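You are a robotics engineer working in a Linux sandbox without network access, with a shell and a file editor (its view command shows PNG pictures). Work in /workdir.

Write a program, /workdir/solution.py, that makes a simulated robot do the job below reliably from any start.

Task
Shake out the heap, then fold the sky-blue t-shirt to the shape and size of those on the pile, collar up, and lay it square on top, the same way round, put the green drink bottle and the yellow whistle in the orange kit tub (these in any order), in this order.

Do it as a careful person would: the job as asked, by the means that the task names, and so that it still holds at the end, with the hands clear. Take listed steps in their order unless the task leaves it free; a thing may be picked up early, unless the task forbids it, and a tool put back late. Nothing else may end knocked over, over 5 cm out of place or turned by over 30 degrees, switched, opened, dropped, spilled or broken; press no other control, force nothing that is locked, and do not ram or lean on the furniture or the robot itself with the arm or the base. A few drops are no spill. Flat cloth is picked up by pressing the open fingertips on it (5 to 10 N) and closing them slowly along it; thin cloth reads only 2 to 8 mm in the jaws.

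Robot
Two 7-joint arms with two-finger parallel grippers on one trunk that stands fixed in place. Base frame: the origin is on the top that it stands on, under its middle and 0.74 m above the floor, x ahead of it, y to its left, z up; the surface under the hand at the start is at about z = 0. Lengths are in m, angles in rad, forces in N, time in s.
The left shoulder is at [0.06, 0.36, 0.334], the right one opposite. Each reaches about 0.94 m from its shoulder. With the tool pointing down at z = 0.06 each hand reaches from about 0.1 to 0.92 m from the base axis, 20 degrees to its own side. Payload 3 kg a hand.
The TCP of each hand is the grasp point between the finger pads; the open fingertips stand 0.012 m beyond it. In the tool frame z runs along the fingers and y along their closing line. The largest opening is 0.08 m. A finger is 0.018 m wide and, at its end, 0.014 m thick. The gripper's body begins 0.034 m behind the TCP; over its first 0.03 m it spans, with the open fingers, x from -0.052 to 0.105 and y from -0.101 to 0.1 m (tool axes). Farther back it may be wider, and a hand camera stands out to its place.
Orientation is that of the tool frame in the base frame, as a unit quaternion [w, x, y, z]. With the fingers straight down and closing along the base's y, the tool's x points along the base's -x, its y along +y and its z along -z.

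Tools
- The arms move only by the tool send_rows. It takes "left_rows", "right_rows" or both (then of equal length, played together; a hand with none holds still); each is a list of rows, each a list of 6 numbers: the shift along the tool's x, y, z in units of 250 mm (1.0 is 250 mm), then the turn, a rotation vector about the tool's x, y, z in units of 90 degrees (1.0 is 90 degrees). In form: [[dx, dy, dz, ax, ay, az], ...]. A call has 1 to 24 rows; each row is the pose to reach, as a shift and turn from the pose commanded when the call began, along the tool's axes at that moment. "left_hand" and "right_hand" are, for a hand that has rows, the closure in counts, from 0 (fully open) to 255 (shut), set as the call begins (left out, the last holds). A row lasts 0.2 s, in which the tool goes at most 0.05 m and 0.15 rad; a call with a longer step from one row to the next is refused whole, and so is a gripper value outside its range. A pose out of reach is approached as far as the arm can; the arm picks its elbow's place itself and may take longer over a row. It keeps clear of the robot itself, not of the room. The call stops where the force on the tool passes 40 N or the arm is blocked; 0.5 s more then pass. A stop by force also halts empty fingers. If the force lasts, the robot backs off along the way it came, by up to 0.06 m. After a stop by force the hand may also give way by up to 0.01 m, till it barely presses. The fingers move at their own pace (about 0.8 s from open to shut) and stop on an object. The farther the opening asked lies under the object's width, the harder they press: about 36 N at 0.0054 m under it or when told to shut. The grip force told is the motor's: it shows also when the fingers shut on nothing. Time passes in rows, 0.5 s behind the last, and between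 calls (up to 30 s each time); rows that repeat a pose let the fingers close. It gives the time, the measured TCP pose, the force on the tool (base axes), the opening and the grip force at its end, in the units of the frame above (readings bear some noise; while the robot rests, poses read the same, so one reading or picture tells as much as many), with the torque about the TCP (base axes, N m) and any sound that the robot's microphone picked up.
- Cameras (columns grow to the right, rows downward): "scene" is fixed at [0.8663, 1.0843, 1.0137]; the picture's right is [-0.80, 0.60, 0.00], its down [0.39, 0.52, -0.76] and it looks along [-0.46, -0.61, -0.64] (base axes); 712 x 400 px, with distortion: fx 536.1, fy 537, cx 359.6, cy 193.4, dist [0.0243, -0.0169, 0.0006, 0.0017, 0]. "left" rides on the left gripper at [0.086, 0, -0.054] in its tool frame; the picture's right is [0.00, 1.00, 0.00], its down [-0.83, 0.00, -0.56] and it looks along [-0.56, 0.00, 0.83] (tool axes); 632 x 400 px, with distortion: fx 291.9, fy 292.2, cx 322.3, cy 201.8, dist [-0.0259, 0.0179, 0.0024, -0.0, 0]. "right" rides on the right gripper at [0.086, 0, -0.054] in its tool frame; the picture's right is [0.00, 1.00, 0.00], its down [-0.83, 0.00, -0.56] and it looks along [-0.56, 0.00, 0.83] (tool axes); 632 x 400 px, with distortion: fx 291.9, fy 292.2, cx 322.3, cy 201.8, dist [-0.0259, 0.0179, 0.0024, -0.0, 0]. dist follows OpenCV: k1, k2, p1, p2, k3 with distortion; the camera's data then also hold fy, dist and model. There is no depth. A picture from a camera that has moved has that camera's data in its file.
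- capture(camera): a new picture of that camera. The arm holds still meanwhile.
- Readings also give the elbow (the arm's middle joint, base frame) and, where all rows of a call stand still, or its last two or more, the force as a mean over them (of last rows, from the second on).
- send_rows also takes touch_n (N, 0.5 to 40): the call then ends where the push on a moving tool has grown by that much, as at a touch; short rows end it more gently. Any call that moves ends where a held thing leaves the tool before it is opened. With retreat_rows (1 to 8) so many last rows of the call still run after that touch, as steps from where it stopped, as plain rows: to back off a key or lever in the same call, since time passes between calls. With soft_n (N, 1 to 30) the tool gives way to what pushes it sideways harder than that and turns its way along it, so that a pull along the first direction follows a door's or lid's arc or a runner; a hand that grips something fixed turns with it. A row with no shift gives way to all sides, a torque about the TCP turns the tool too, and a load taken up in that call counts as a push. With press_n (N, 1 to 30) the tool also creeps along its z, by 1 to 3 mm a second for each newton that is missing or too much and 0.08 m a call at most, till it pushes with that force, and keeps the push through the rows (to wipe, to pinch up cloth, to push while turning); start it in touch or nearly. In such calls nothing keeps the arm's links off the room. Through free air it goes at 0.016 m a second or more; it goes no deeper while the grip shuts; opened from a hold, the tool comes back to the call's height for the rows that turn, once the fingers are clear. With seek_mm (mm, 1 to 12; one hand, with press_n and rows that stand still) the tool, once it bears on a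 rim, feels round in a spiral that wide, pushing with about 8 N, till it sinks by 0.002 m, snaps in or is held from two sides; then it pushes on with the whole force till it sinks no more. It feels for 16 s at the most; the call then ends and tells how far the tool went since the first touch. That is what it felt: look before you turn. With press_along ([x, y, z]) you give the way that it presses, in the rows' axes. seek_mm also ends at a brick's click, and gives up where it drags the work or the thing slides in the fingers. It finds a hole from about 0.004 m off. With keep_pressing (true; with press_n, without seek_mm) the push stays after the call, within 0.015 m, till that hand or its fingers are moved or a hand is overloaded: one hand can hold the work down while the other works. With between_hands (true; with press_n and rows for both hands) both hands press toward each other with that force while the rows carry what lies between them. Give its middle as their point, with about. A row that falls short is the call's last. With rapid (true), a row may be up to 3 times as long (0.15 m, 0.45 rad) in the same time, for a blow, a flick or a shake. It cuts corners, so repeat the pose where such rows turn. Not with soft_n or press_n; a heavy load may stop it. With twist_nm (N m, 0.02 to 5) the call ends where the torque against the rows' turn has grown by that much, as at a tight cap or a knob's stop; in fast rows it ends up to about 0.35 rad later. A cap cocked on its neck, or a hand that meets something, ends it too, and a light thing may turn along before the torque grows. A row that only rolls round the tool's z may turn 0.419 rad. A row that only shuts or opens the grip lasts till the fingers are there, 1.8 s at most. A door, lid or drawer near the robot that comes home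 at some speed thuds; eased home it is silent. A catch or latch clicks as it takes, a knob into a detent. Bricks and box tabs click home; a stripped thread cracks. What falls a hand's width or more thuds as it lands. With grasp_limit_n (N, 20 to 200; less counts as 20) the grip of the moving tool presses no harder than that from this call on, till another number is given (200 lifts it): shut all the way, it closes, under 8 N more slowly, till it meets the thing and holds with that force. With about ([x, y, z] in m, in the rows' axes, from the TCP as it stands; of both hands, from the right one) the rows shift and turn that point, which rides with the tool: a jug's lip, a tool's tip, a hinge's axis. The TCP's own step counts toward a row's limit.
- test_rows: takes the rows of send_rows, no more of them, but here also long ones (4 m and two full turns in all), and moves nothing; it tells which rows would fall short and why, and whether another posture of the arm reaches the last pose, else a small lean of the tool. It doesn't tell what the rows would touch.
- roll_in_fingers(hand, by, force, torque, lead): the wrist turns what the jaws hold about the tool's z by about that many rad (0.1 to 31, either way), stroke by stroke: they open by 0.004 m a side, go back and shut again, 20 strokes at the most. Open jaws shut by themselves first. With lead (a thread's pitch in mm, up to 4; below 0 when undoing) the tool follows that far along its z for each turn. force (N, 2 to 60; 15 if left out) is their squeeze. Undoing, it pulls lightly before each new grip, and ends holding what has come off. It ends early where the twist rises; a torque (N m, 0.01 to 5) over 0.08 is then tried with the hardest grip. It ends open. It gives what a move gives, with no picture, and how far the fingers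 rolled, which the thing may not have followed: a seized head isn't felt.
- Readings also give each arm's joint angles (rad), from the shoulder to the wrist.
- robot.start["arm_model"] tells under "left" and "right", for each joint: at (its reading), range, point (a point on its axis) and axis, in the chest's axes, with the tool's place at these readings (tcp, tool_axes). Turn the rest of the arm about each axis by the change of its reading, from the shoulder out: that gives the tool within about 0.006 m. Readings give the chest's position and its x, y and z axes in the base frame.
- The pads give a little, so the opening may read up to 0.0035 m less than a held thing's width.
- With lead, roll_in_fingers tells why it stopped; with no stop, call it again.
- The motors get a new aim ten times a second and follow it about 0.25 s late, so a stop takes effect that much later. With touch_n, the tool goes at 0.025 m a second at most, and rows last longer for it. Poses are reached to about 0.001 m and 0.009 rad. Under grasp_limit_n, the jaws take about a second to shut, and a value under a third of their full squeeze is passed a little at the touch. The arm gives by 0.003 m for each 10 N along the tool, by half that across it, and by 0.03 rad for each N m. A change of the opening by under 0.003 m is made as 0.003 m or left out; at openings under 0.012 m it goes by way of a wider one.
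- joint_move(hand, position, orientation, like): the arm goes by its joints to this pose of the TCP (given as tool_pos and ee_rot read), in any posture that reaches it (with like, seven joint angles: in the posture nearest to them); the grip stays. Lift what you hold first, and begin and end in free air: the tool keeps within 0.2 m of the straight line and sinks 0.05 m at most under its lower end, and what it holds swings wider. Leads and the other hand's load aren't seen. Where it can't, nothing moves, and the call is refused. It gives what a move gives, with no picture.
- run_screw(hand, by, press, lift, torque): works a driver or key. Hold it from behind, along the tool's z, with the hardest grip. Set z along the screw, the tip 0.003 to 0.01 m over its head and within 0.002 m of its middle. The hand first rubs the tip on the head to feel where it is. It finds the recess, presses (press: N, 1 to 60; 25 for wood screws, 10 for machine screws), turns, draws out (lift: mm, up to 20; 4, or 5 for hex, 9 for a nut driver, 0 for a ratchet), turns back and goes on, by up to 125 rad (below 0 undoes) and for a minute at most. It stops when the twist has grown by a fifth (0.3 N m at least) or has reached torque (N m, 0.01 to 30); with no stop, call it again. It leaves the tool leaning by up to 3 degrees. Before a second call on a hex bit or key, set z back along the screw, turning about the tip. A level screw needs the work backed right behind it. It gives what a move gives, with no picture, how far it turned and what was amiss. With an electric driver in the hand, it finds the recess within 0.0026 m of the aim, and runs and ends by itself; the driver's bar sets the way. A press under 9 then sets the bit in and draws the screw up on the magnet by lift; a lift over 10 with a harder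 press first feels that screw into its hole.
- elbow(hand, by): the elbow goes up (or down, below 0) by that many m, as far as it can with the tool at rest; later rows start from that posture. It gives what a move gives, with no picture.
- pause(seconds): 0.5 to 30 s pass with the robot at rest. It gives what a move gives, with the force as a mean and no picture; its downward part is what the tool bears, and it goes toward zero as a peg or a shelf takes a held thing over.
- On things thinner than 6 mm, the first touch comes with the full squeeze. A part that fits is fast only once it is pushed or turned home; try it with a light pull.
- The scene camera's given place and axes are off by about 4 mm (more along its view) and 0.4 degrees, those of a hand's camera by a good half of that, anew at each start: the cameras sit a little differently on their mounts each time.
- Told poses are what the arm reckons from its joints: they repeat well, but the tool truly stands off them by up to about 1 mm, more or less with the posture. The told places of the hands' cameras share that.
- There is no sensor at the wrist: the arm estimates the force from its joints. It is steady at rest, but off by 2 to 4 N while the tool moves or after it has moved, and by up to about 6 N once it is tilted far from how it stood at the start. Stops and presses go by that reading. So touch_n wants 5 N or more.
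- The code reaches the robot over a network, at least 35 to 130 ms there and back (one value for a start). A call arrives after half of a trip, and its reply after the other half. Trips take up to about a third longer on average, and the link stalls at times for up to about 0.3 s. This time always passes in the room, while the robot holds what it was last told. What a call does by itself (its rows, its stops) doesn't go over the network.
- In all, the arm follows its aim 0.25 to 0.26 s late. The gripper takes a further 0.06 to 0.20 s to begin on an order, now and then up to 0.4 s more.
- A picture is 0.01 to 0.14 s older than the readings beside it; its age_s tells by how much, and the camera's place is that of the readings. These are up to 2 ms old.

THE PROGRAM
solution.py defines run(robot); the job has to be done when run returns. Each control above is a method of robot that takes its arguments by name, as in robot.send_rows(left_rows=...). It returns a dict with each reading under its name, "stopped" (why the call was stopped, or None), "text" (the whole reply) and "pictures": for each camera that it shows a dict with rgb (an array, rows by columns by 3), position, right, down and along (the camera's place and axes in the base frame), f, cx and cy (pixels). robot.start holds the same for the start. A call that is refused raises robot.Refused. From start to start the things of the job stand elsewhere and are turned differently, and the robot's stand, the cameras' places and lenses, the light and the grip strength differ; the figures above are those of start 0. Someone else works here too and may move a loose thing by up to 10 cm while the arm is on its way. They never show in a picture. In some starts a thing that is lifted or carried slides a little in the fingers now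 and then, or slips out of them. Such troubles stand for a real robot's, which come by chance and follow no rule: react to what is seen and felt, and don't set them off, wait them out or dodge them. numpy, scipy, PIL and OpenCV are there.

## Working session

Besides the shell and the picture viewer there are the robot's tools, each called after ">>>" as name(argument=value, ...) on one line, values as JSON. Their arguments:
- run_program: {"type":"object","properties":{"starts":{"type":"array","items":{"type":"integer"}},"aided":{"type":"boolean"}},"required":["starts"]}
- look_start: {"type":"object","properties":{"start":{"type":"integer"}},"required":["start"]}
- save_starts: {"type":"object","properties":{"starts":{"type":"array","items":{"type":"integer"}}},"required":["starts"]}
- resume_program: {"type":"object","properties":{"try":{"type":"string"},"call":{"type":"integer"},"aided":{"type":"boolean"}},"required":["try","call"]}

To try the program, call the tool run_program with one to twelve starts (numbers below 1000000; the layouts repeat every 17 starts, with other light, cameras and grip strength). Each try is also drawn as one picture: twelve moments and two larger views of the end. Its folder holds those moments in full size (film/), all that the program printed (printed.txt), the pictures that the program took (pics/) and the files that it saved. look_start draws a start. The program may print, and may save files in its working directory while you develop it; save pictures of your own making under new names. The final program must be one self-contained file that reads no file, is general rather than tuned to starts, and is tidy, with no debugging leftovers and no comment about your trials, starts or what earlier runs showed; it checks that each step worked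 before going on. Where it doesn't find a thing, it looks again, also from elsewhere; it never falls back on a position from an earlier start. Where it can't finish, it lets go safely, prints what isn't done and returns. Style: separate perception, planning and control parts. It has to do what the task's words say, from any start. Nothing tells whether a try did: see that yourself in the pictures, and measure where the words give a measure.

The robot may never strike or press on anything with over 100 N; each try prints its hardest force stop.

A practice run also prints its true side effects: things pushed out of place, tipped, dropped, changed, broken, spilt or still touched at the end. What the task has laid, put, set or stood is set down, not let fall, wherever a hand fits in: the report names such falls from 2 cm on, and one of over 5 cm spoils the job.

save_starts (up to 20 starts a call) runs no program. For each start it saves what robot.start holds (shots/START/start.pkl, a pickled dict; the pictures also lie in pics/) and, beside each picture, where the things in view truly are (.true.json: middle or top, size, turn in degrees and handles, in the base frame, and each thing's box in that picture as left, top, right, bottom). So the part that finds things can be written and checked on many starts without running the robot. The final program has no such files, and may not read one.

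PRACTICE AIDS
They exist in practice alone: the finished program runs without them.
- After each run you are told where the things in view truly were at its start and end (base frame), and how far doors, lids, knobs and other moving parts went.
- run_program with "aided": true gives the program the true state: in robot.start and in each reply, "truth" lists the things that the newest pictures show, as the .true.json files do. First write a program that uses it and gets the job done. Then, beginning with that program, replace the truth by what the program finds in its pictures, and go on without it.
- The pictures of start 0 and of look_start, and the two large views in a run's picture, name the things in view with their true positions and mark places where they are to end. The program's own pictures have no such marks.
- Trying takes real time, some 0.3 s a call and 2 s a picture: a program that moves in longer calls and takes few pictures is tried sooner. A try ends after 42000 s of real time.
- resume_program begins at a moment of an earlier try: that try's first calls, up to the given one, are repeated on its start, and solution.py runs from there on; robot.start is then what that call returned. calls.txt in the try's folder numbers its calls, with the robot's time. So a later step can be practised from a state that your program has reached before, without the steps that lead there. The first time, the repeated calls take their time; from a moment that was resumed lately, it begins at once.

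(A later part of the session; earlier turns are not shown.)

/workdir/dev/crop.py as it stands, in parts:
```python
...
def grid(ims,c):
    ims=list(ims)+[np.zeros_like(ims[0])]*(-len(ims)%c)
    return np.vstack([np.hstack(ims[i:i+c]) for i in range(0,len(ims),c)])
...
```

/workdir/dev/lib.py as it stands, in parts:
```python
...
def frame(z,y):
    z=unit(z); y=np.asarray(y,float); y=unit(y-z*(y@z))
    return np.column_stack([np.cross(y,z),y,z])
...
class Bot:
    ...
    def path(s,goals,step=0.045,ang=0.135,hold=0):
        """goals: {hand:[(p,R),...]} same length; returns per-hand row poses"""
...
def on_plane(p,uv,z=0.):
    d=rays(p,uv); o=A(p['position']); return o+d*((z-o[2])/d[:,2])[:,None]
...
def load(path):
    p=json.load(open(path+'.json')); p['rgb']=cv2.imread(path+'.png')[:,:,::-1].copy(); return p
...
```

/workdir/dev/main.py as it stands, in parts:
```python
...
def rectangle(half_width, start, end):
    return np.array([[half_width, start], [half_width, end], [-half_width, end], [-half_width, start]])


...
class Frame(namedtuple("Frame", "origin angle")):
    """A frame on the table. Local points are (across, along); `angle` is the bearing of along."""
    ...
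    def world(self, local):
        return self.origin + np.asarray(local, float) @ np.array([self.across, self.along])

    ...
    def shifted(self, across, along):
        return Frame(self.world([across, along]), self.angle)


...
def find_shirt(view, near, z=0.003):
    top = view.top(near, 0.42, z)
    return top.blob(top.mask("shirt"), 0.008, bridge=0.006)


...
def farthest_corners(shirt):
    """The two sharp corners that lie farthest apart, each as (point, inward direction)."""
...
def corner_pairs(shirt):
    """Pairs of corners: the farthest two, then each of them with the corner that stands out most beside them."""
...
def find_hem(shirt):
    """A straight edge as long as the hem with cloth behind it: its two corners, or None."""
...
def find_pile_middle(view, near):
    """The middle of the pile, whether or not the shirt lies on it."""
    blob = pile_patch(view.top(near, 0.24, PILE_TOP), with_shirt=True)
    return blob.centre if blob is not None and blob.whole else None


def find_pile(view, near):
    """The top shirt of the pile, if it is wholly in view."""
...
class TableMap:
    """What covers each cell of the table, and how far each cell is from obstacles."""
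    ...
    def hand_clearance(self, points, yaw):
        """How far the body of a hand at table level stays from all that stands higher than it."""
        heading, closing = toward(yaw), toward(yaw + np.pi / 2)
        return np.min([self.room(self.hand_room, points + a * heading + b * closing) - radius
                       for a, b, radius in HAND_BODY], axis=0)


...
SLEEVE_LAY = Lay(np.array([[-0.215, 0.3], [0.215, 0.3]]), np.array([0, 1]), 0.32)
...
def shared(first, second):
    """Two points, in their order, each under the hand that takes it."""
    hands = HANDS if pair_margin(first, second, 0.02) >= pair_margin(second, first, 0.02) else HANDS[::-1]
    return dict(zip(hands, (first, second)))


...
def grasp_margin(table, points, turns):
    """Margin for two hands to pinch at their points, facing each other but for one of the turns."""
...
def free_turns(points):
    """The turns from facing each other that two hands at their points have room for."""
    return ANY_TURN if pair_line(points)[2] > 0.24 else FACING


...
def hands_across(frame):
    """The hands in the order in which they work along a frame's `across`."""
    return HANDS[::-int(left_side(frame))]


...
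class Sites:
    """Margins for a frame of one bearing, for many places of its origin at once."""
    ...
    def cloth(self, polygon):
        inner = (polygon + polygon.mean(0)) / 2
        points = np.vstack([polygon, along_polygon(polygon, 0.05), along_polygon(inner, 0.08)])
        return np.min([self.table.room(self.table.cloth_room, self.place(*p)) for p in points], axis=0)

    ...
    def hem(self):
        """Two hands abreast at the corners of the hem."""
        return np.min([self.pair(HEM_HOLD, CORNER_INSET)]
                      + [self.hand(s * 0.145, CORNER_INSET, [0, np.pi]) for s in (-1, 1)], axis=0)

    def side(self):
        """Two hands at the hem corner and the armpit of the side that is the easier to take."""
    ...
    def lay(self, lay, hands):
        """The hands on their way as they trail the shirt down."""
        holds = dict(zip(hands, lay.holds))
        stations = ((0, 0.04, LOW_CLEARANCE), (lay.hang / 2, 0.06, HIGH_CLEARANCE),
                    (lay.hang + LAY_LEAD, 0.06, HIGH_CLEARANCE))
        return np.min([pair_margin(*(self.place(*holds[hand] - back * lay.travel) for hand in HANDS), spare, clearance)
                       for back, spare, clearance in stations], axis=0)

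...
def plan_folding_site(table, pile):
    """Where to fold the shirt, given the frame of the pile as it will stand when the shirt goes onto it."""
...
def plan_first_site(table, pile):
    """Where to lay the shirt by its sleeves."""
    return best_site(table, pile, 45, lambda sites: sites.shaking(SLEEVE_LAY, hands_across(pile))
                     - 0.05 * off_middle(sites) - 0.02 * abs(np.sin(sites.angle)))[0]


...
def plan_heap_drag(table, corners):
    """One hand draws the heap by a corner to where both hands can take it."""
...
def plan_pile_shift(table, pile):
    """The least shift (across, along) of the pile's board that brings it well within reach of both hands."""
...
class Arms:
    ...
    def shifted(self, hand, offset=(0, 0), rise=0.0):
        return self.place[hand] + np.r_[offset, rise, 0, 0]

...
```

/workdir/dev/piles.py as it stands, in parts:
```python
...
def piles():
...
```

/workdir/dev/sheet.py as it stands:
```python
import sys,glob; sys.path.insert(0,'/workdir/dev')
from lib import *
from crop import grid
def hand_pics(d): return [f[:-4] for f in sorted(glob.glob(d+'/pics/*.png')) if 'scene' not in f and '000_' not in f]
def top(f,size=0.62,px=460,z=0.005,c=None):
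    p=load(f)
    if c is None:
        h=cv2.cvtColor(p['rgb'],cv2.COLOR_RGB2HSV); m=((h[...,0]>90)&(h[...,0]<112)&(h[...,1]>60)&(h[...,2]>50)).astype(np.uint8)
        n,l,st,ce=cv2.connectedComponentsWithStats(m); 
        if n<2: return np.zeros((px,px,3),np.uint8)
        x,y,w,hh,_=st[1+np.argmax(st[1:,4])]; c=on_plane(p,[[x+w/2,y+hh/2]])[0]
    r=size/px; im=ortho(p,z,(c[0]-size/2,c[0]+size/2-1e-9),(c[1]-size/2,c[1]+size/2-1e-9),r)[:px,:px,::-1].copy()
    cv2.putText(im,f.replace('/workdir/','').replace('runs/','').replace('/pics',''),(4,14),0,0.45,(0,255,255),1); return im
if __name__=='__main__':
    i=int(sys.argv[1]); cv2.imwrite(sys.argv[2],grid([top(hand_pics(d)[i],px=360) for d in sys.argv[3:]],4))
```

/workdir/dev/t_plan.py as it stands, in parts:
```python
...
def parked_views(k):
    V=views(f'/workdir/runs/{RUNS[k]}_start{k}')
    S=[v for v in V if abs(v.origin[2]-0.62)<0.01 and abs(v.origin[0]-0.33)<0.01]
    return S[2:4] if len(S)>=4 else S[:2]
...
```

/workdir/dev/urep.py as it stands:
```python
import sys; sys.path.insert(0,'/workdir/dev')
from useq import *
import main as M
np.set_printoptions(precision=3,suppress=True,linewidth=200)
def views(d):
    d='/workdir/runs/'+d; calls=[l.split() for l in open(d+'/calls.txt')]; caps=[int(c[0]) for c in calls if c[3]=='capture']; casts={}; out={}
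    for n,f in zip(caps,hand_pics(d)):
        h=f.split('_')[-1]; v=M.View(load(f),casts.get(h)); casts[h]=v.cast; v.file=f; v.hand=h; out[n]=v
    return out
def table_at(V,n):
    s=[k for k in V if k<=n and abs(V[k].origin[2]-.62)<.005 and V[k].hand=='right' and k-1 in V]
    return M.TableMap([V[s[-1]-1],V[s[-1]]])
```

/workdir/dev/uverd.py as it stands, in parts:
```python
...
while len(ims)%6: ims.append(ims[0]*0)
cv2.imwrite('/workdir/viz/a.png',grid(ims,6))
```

```bash
cd /workdir; sed -n 208,244p runs/020_start1007/calls.txt | awk '{printf "%s %s %s; ",$1,$2,substr($4,1,4)}'; python3 - <<'EOF'
import sys; sys.path.insert(0,'/workdir/dev')
from urep import *
V=views('020_start1007'); ims=[]
for n in [k for k in V if 207<=k<=244]:
    im=cv2.imread(V[n].file+'.png'); cv2.putText(im,f'{n} {V[n].hand} {V[n].origin}',(5,20),0,.7,(0,255,255),2); ims.append(cv2.resize(im,(395,250)))
W=views('020_start1003')
for n in (286,288): ims.append(cv2.resize(cv2.imread(W[n].file+'.png')[60:260,160:476],(395,250)))
while len(ims)%4: ims.append(ims[0]*0)
cv2.imwrite('viz/a.png',grid(ims,4))
T=table_at(V,136); print(T.low,T.high,T.middle)
pile=M.Frame(np.array([.588,-.439]),0.1); print(M.plan_first_site(T,pile),M.plan_folding_site(T,pile))
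for n in (125,136,145,151,160,171,187,197,207,219):
    v=V[n]; s=M.find_shirt(v,on_plane(load(v.file),[[322,175]])[0][:2]); print(n,'hem',M.find_hem(s) is not None,end=' ')
    for c in M.corner_pairs(s):
        p=M.shared(*(a+.03*b for a,b in c)); print('L',p['left'].round(2),'R',p['right'].round(2),'%.3f'%M.grasp_margin(T,p,M.free_turns(p)),end=' | ')
    h,w=M.plan_heap_drag(T,M.farthest_corners(s)); print('drag',h,w[0,:2].round(2),'clear %.3f'%T.hand_clearance(w[0,:2],w[0,3]),w[-1,:2].round(2))
EOF
```

```text
208 443.7 send; 209 446.2 send; 210 447.2 send; 211 448.1 send; 212 454.3 send; 213 457.2 send; 214 460.1 send; 215 464.2 send; 216 465.7 send; 217 466.7 send; 218 470.1 send; 219 470.3 capt; 220 473.4 send; 221 475.8 send; 222 477.3 send; 223 478.1 send; 224 484.4 send; 225 486.4 send; 226 491.9 send; 227 493.5 send; 228 497.5 send; 229 499.0 send; 230 500.0 send; 231 502.7 send; 232 502.8 capt; 233 506.9 send; 234 509.4 send; 235 510.9 send; 236 511.7 send; 237 518.0 send; 238 521.6 send; 239 523.1 send; 240 524.1 send; 241 525.2 send; 242 528.6 join; 243 530.8 send; 244 530.9 capt; [ 0.   -0.61] [0.745 0.725] [0.43  0.058]
Frame(origin=array([ 0.3 , -0.22]), angle=np.float64(0.5235987755982987)) Frame(origin=array([0.24, 0.03]), angle=np.float64(-0.5235987755982987))
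125 hem False L [0.37 0.17] R [ 0.31 -0.12] 0.010 | L [ 0.35 -0.1 ] R [ 0.31 -0.12] -0.118 | L [0.37 0.17] R [ 0.35 -0.1 ] 0.010 | drag right [0.37 0.17] clear 0.041 [ 0.32 -0.2 ]
136 hem True L [0.69 0.12] R [ 0.62 -0.23] 0.021 | L [0.47 0.1 ] R [0.69 0.12] -0.050 | L [0.47 0.1 ] R [ 0.62 -0.23] 0.002 | drag right [ 0.62 -0.23] clear 0.034 [ 0.52 -0.08]
145 hem True L [0.47 0.1 ] R [ 0.62 -0.23] 0.002 | L [0.47 0.1 ] R [0.68 0.11] -0.043 | L [0.68 0.11] R [ 0.62 -0.23] 0.017 | drag left [0.47 0.1 ] clear 0.015 [ 0.52 -0.2 ]
151 hem True L [0.47 0.1 ] R [ 0.62 -0.23] 0.007 | L [0.47 0.1 ] R [0.68 0.11] -0.044 | L [0.68 0.11] R [ 0.62 -0.23] 0.017 | drag left [0.47 0.1 ] clear 0.015 [ 0.52 -0.2 ]
160 hem False L [0.47 0.11] R [ 0.62 -0.23] 0.002 | L [0.47 0.11] R [0.68 0.1 ] -0.035 | L [0.68 0.1 ] R [ 0.62 -0.23] 0.023 | drag right [ 0.62 -0.23] clear 0.034 [ 0.52 -0.04]
171 hem False L [0.7  0.15] R [ 0.6  -0.24] 0.032 | L [0.51 0.12] R [0.7  0.15] -0.064 | L [0.51 0.12] R [ 0.6  -0.24] -0.019 | drag left [0.7  0.15] clear 0.019 [ 0.32 -0.16]
187 hem False L [0.7  0.15] R [ 0.45 -0.18] 0.033 | L [ 0.45 -0.18] R [ 0.61 -0.23] -0.084 | L [0.7  0.15] R [ 0.61 -0.23] 0.031 | drag right [ 0.45 -0.18] clear 0.100 [0.52 0.04]
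197 hem False L [0.7  0.16] R [ 0.6  -0.24] 0.035 | L [0.52 0.12] R [0.7  0.16] -0.076 | L [0.52 0.12] R [ 0.6  -0.24] -0.033 | drag left [0.7  0.16] clear 0.021 [ 0.32 -0.2 ]
207 hem False L [0.71 0.16] R [ 0.6  -0.24] 0.040 | L [ 0.46 -0.17] R [ 0.6  -0.24] -0.070 | L [0.71 0.16] R [ 0.46 -0.17] 0.036 | drag left [0.71 0.16] clear 0.026 [ 0.32 -0.2 ]
219 hem False L [0.74 0.19] R [ 0.53 -0.13] 0.064 | L [0.46 0.13] R [ 0.53 -0.13] -0.008 | L [0.74 0.19] R [0.46 0.13] -0.055 | drag right [ 0.53 -0.13] clear 0.140 [ 0.32 -0.2 ]
```

View /workdir/viz/a.png

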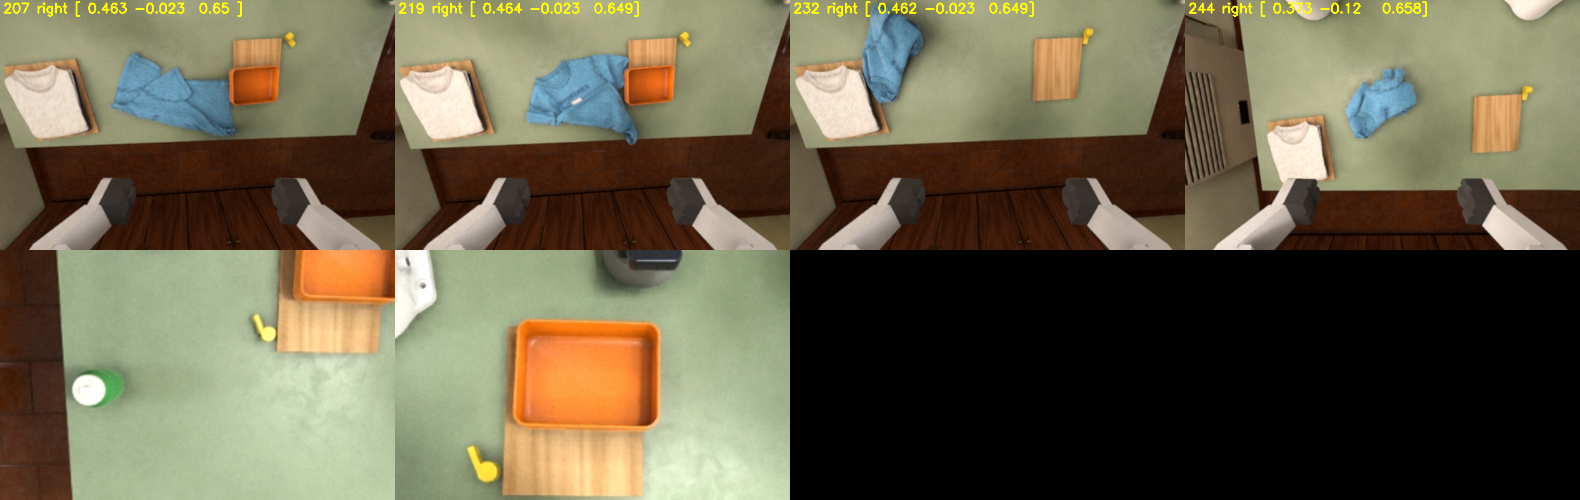

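```bash
cd /workdir; python3 dev/useq.py viz/a.png 10 156 0.7 020_start1000:90-215 020_start1003:80-240 020_start1004:95-350 020_start1011:102-345
```

```text
(no output)
```

View /workdir/viz/a.png

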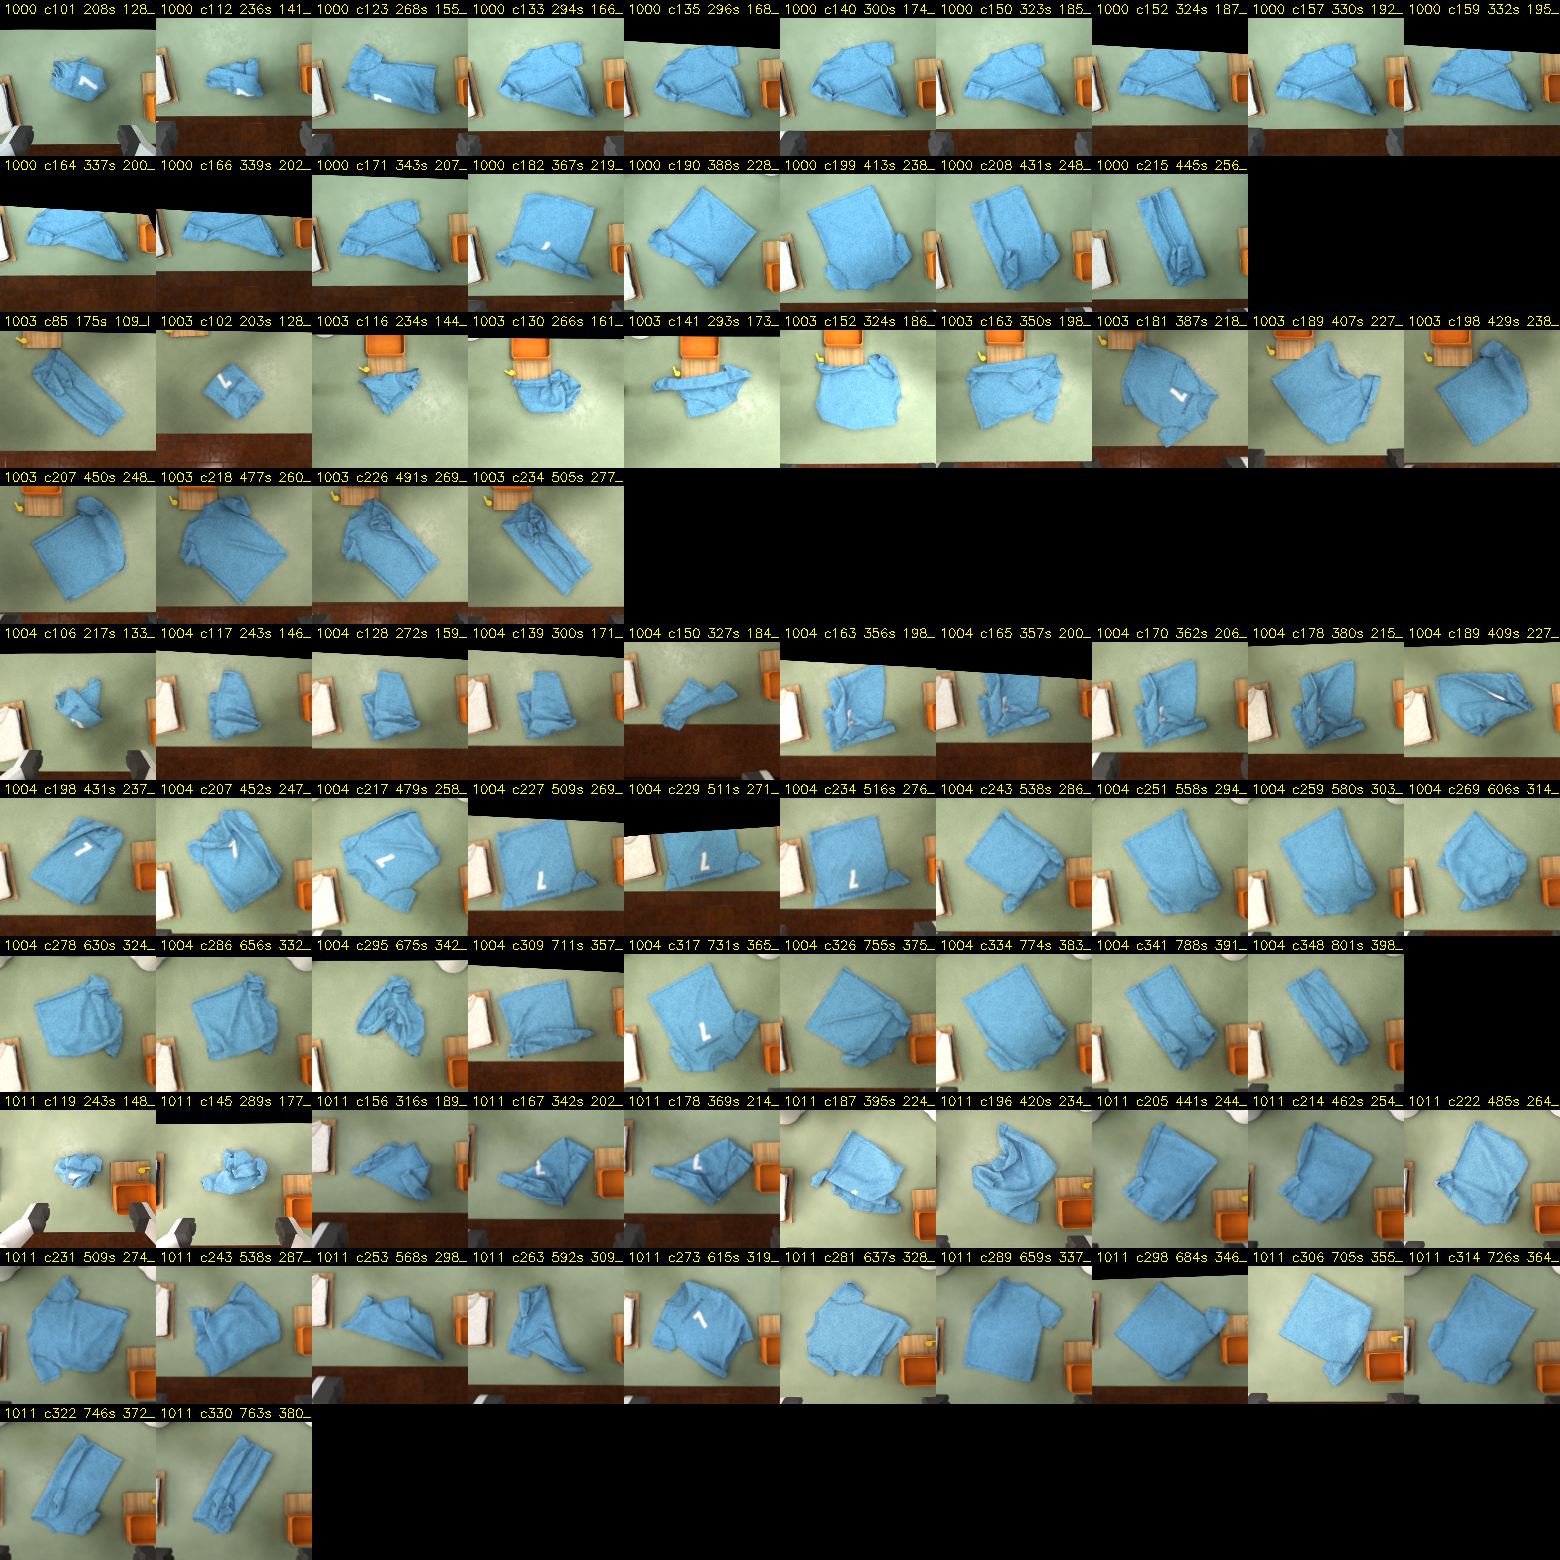

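```bash
cd /workdir; sed -n '360,410p' runs/020_start1011/calls.txt | awk '{printf "%s %s %s; ",$1,$2,substr($4,1,4)}'; python3 dev/useq.py viz/a.png 7 220 0.5 020_start1011:359-415; python3 - <<'EOF'
import sys; sys.path.insert(0,'/workdir/dev')
from urep import *
print()
V=views('020_start1001')
for n,v in V.items():
    if abs(v.origin[2]-.45)<.01 and v.origin[1]>.35:
        c=on_plane(load(v.file),[[322,175]])[0][:2]; r=M.find_pile(v,c); print(n,None if r is None else (r.frame.origin,r.size),M.find_pile_middle(v,c))
from t_plan import parked_views,piles
PL=piles()
for k in (0,1,2,3,4,5,8,9,12,15):
    T=M.TableMap(parked_views(k)); p=M.Frame(*PL[k]); p=p.shifted(*M.plan_pile_shift(T,p)); s=M.plan_first_site(T,p); S=M.Sites(T,s.angle,s.origin[None])
    print(k,s.origin,round(np.degrees(s.angle)),'lay %.3f hem %.3f side %.3f cloth %.3f'%(S.lay(M.SLEEVE_LAY,M.hands_across(p))[0],S.hem()[0],S.side()[0],S.cloth(M.rectangle(.17,-.02,.3))[0]),s.world(M.SLEEVE_LAY.holds).round(2).tolist(),T.high[0].round(2))
EOF
```

```text
360 824.2 send; 361 824.3 capt; 362 827.4 send; 363 830.2 send; 364 831.0 send; 365 837.2 send; 366 838.6 send; 367 839.9 send; 368 841.2 send; 369 842.3 send; 370 843.3 send; 371 844.1 send; 372 848.4 join; 373 849.8 send; 374 849.9 capt; 375 854.2 send; 376 856.4 send; 377 862.6 send; 378 864.8 send; 379 866.0 send; 380 867.4 send; 381 868.5 send; 382 872.3 send; 383 872.4 capt; 384 876.1 send; 385 878.3 send; 386 881.1 send; 387 882.5 send; 388 883.8 send; 389 885.2 send; 390 886.2 send; 391 890.3 send; 392 890.5 capt; 393 894.8 send; 394 897.0 send; 395 897.8 send; 396 900.8 send; 397 902.2 send; 398 903.6 send; 399 905.0 send; 400 906.0 send; 401 910.2 send; 402 915.5 send; 403 917.5 send; 404 918.9 send; 405 921.1 send; 406 921.2 capt; 407 924.0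 send; 408 926.5 send; 409 928.3 send; 410 930.0 send; 
23 (array([0.053, 0.576]), array([0.186, 0.224])) [0.053 0.576]
25 None [0.31  0.639]
86 (array([0.052, 0.576]), array([0.186, 0.225])) [0.052 0.576]
93 (array([0.42 , 0.595]), array([0.187, 0.21 ])) [0.418 0.595]
99 (array([0.431, 0.423]), array([0.186, 0.21 ])) [0.427 0.423]
110 None [0.437 0.416]
116 None [0.43  0.594]
125 None [0.05  0.573]
0 [ 0.61 -0.01] -172 lay 0.047 hem 0.082 side 0.030 cloth 0.032 [[0.34, -0.26], [0.28, 0.16]] 0.74
1 [ 0.3  -0.05] 30 lay 0.034 hem 0.040 side 0.054 cloth 0.058 [[0.45, 0.29], [0.67, -0.09]] 0.74
2 [0.29 0.04] -30 lay 0.022 hem 0.060 side 0.051 cloth 0.020 [[0.66, 0.08], [0.44, -0.3]] 0.75
3 [0.29 0.07] -30 lay 0.026 hem 0.070 side 0.067 cloth 0.032 [[0.66, 0.11], [0.44, -0.27]] 0.74
4 [0.35 0.02] -15 lay 0.033 hem 0.067 side 0.035 cloth 0.035 [[0.7, 0.15], [0.58, -0.27]] 0.74
5 [ 0.29 -0.09] 22 lay 0.041 hem 0.060 side 0.040 cloth 0.036 [[0.48, 0.22], [0.65, -0.17]] 0.75
8 [0.29 0.06] -30 lay 0.032 hem 0.077 side 0.072 cloth 0.028 [[0.66, 0.1], [0.44, -0.28]] 0.74
9 [0.28 0.1 ] -22 lay 0.030 hem 0.047 side 0.027 cloth 0.053 [[0.64, 0.18], [0.47, -0.21]] 0.74
12 [ 0.3  -0.23] 22 lay 0.039 hem 0.033 side 0.036 cloth 0.054 [[0.49, 0.08], [0.66, -0.31]] 0.74
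15 [0.6  0.03] 172 lay 0.032 hem 0.165 side 0.034 cloth 0.045 [[0.27, -0.14], [0.33, 0.28]] 0.7
```

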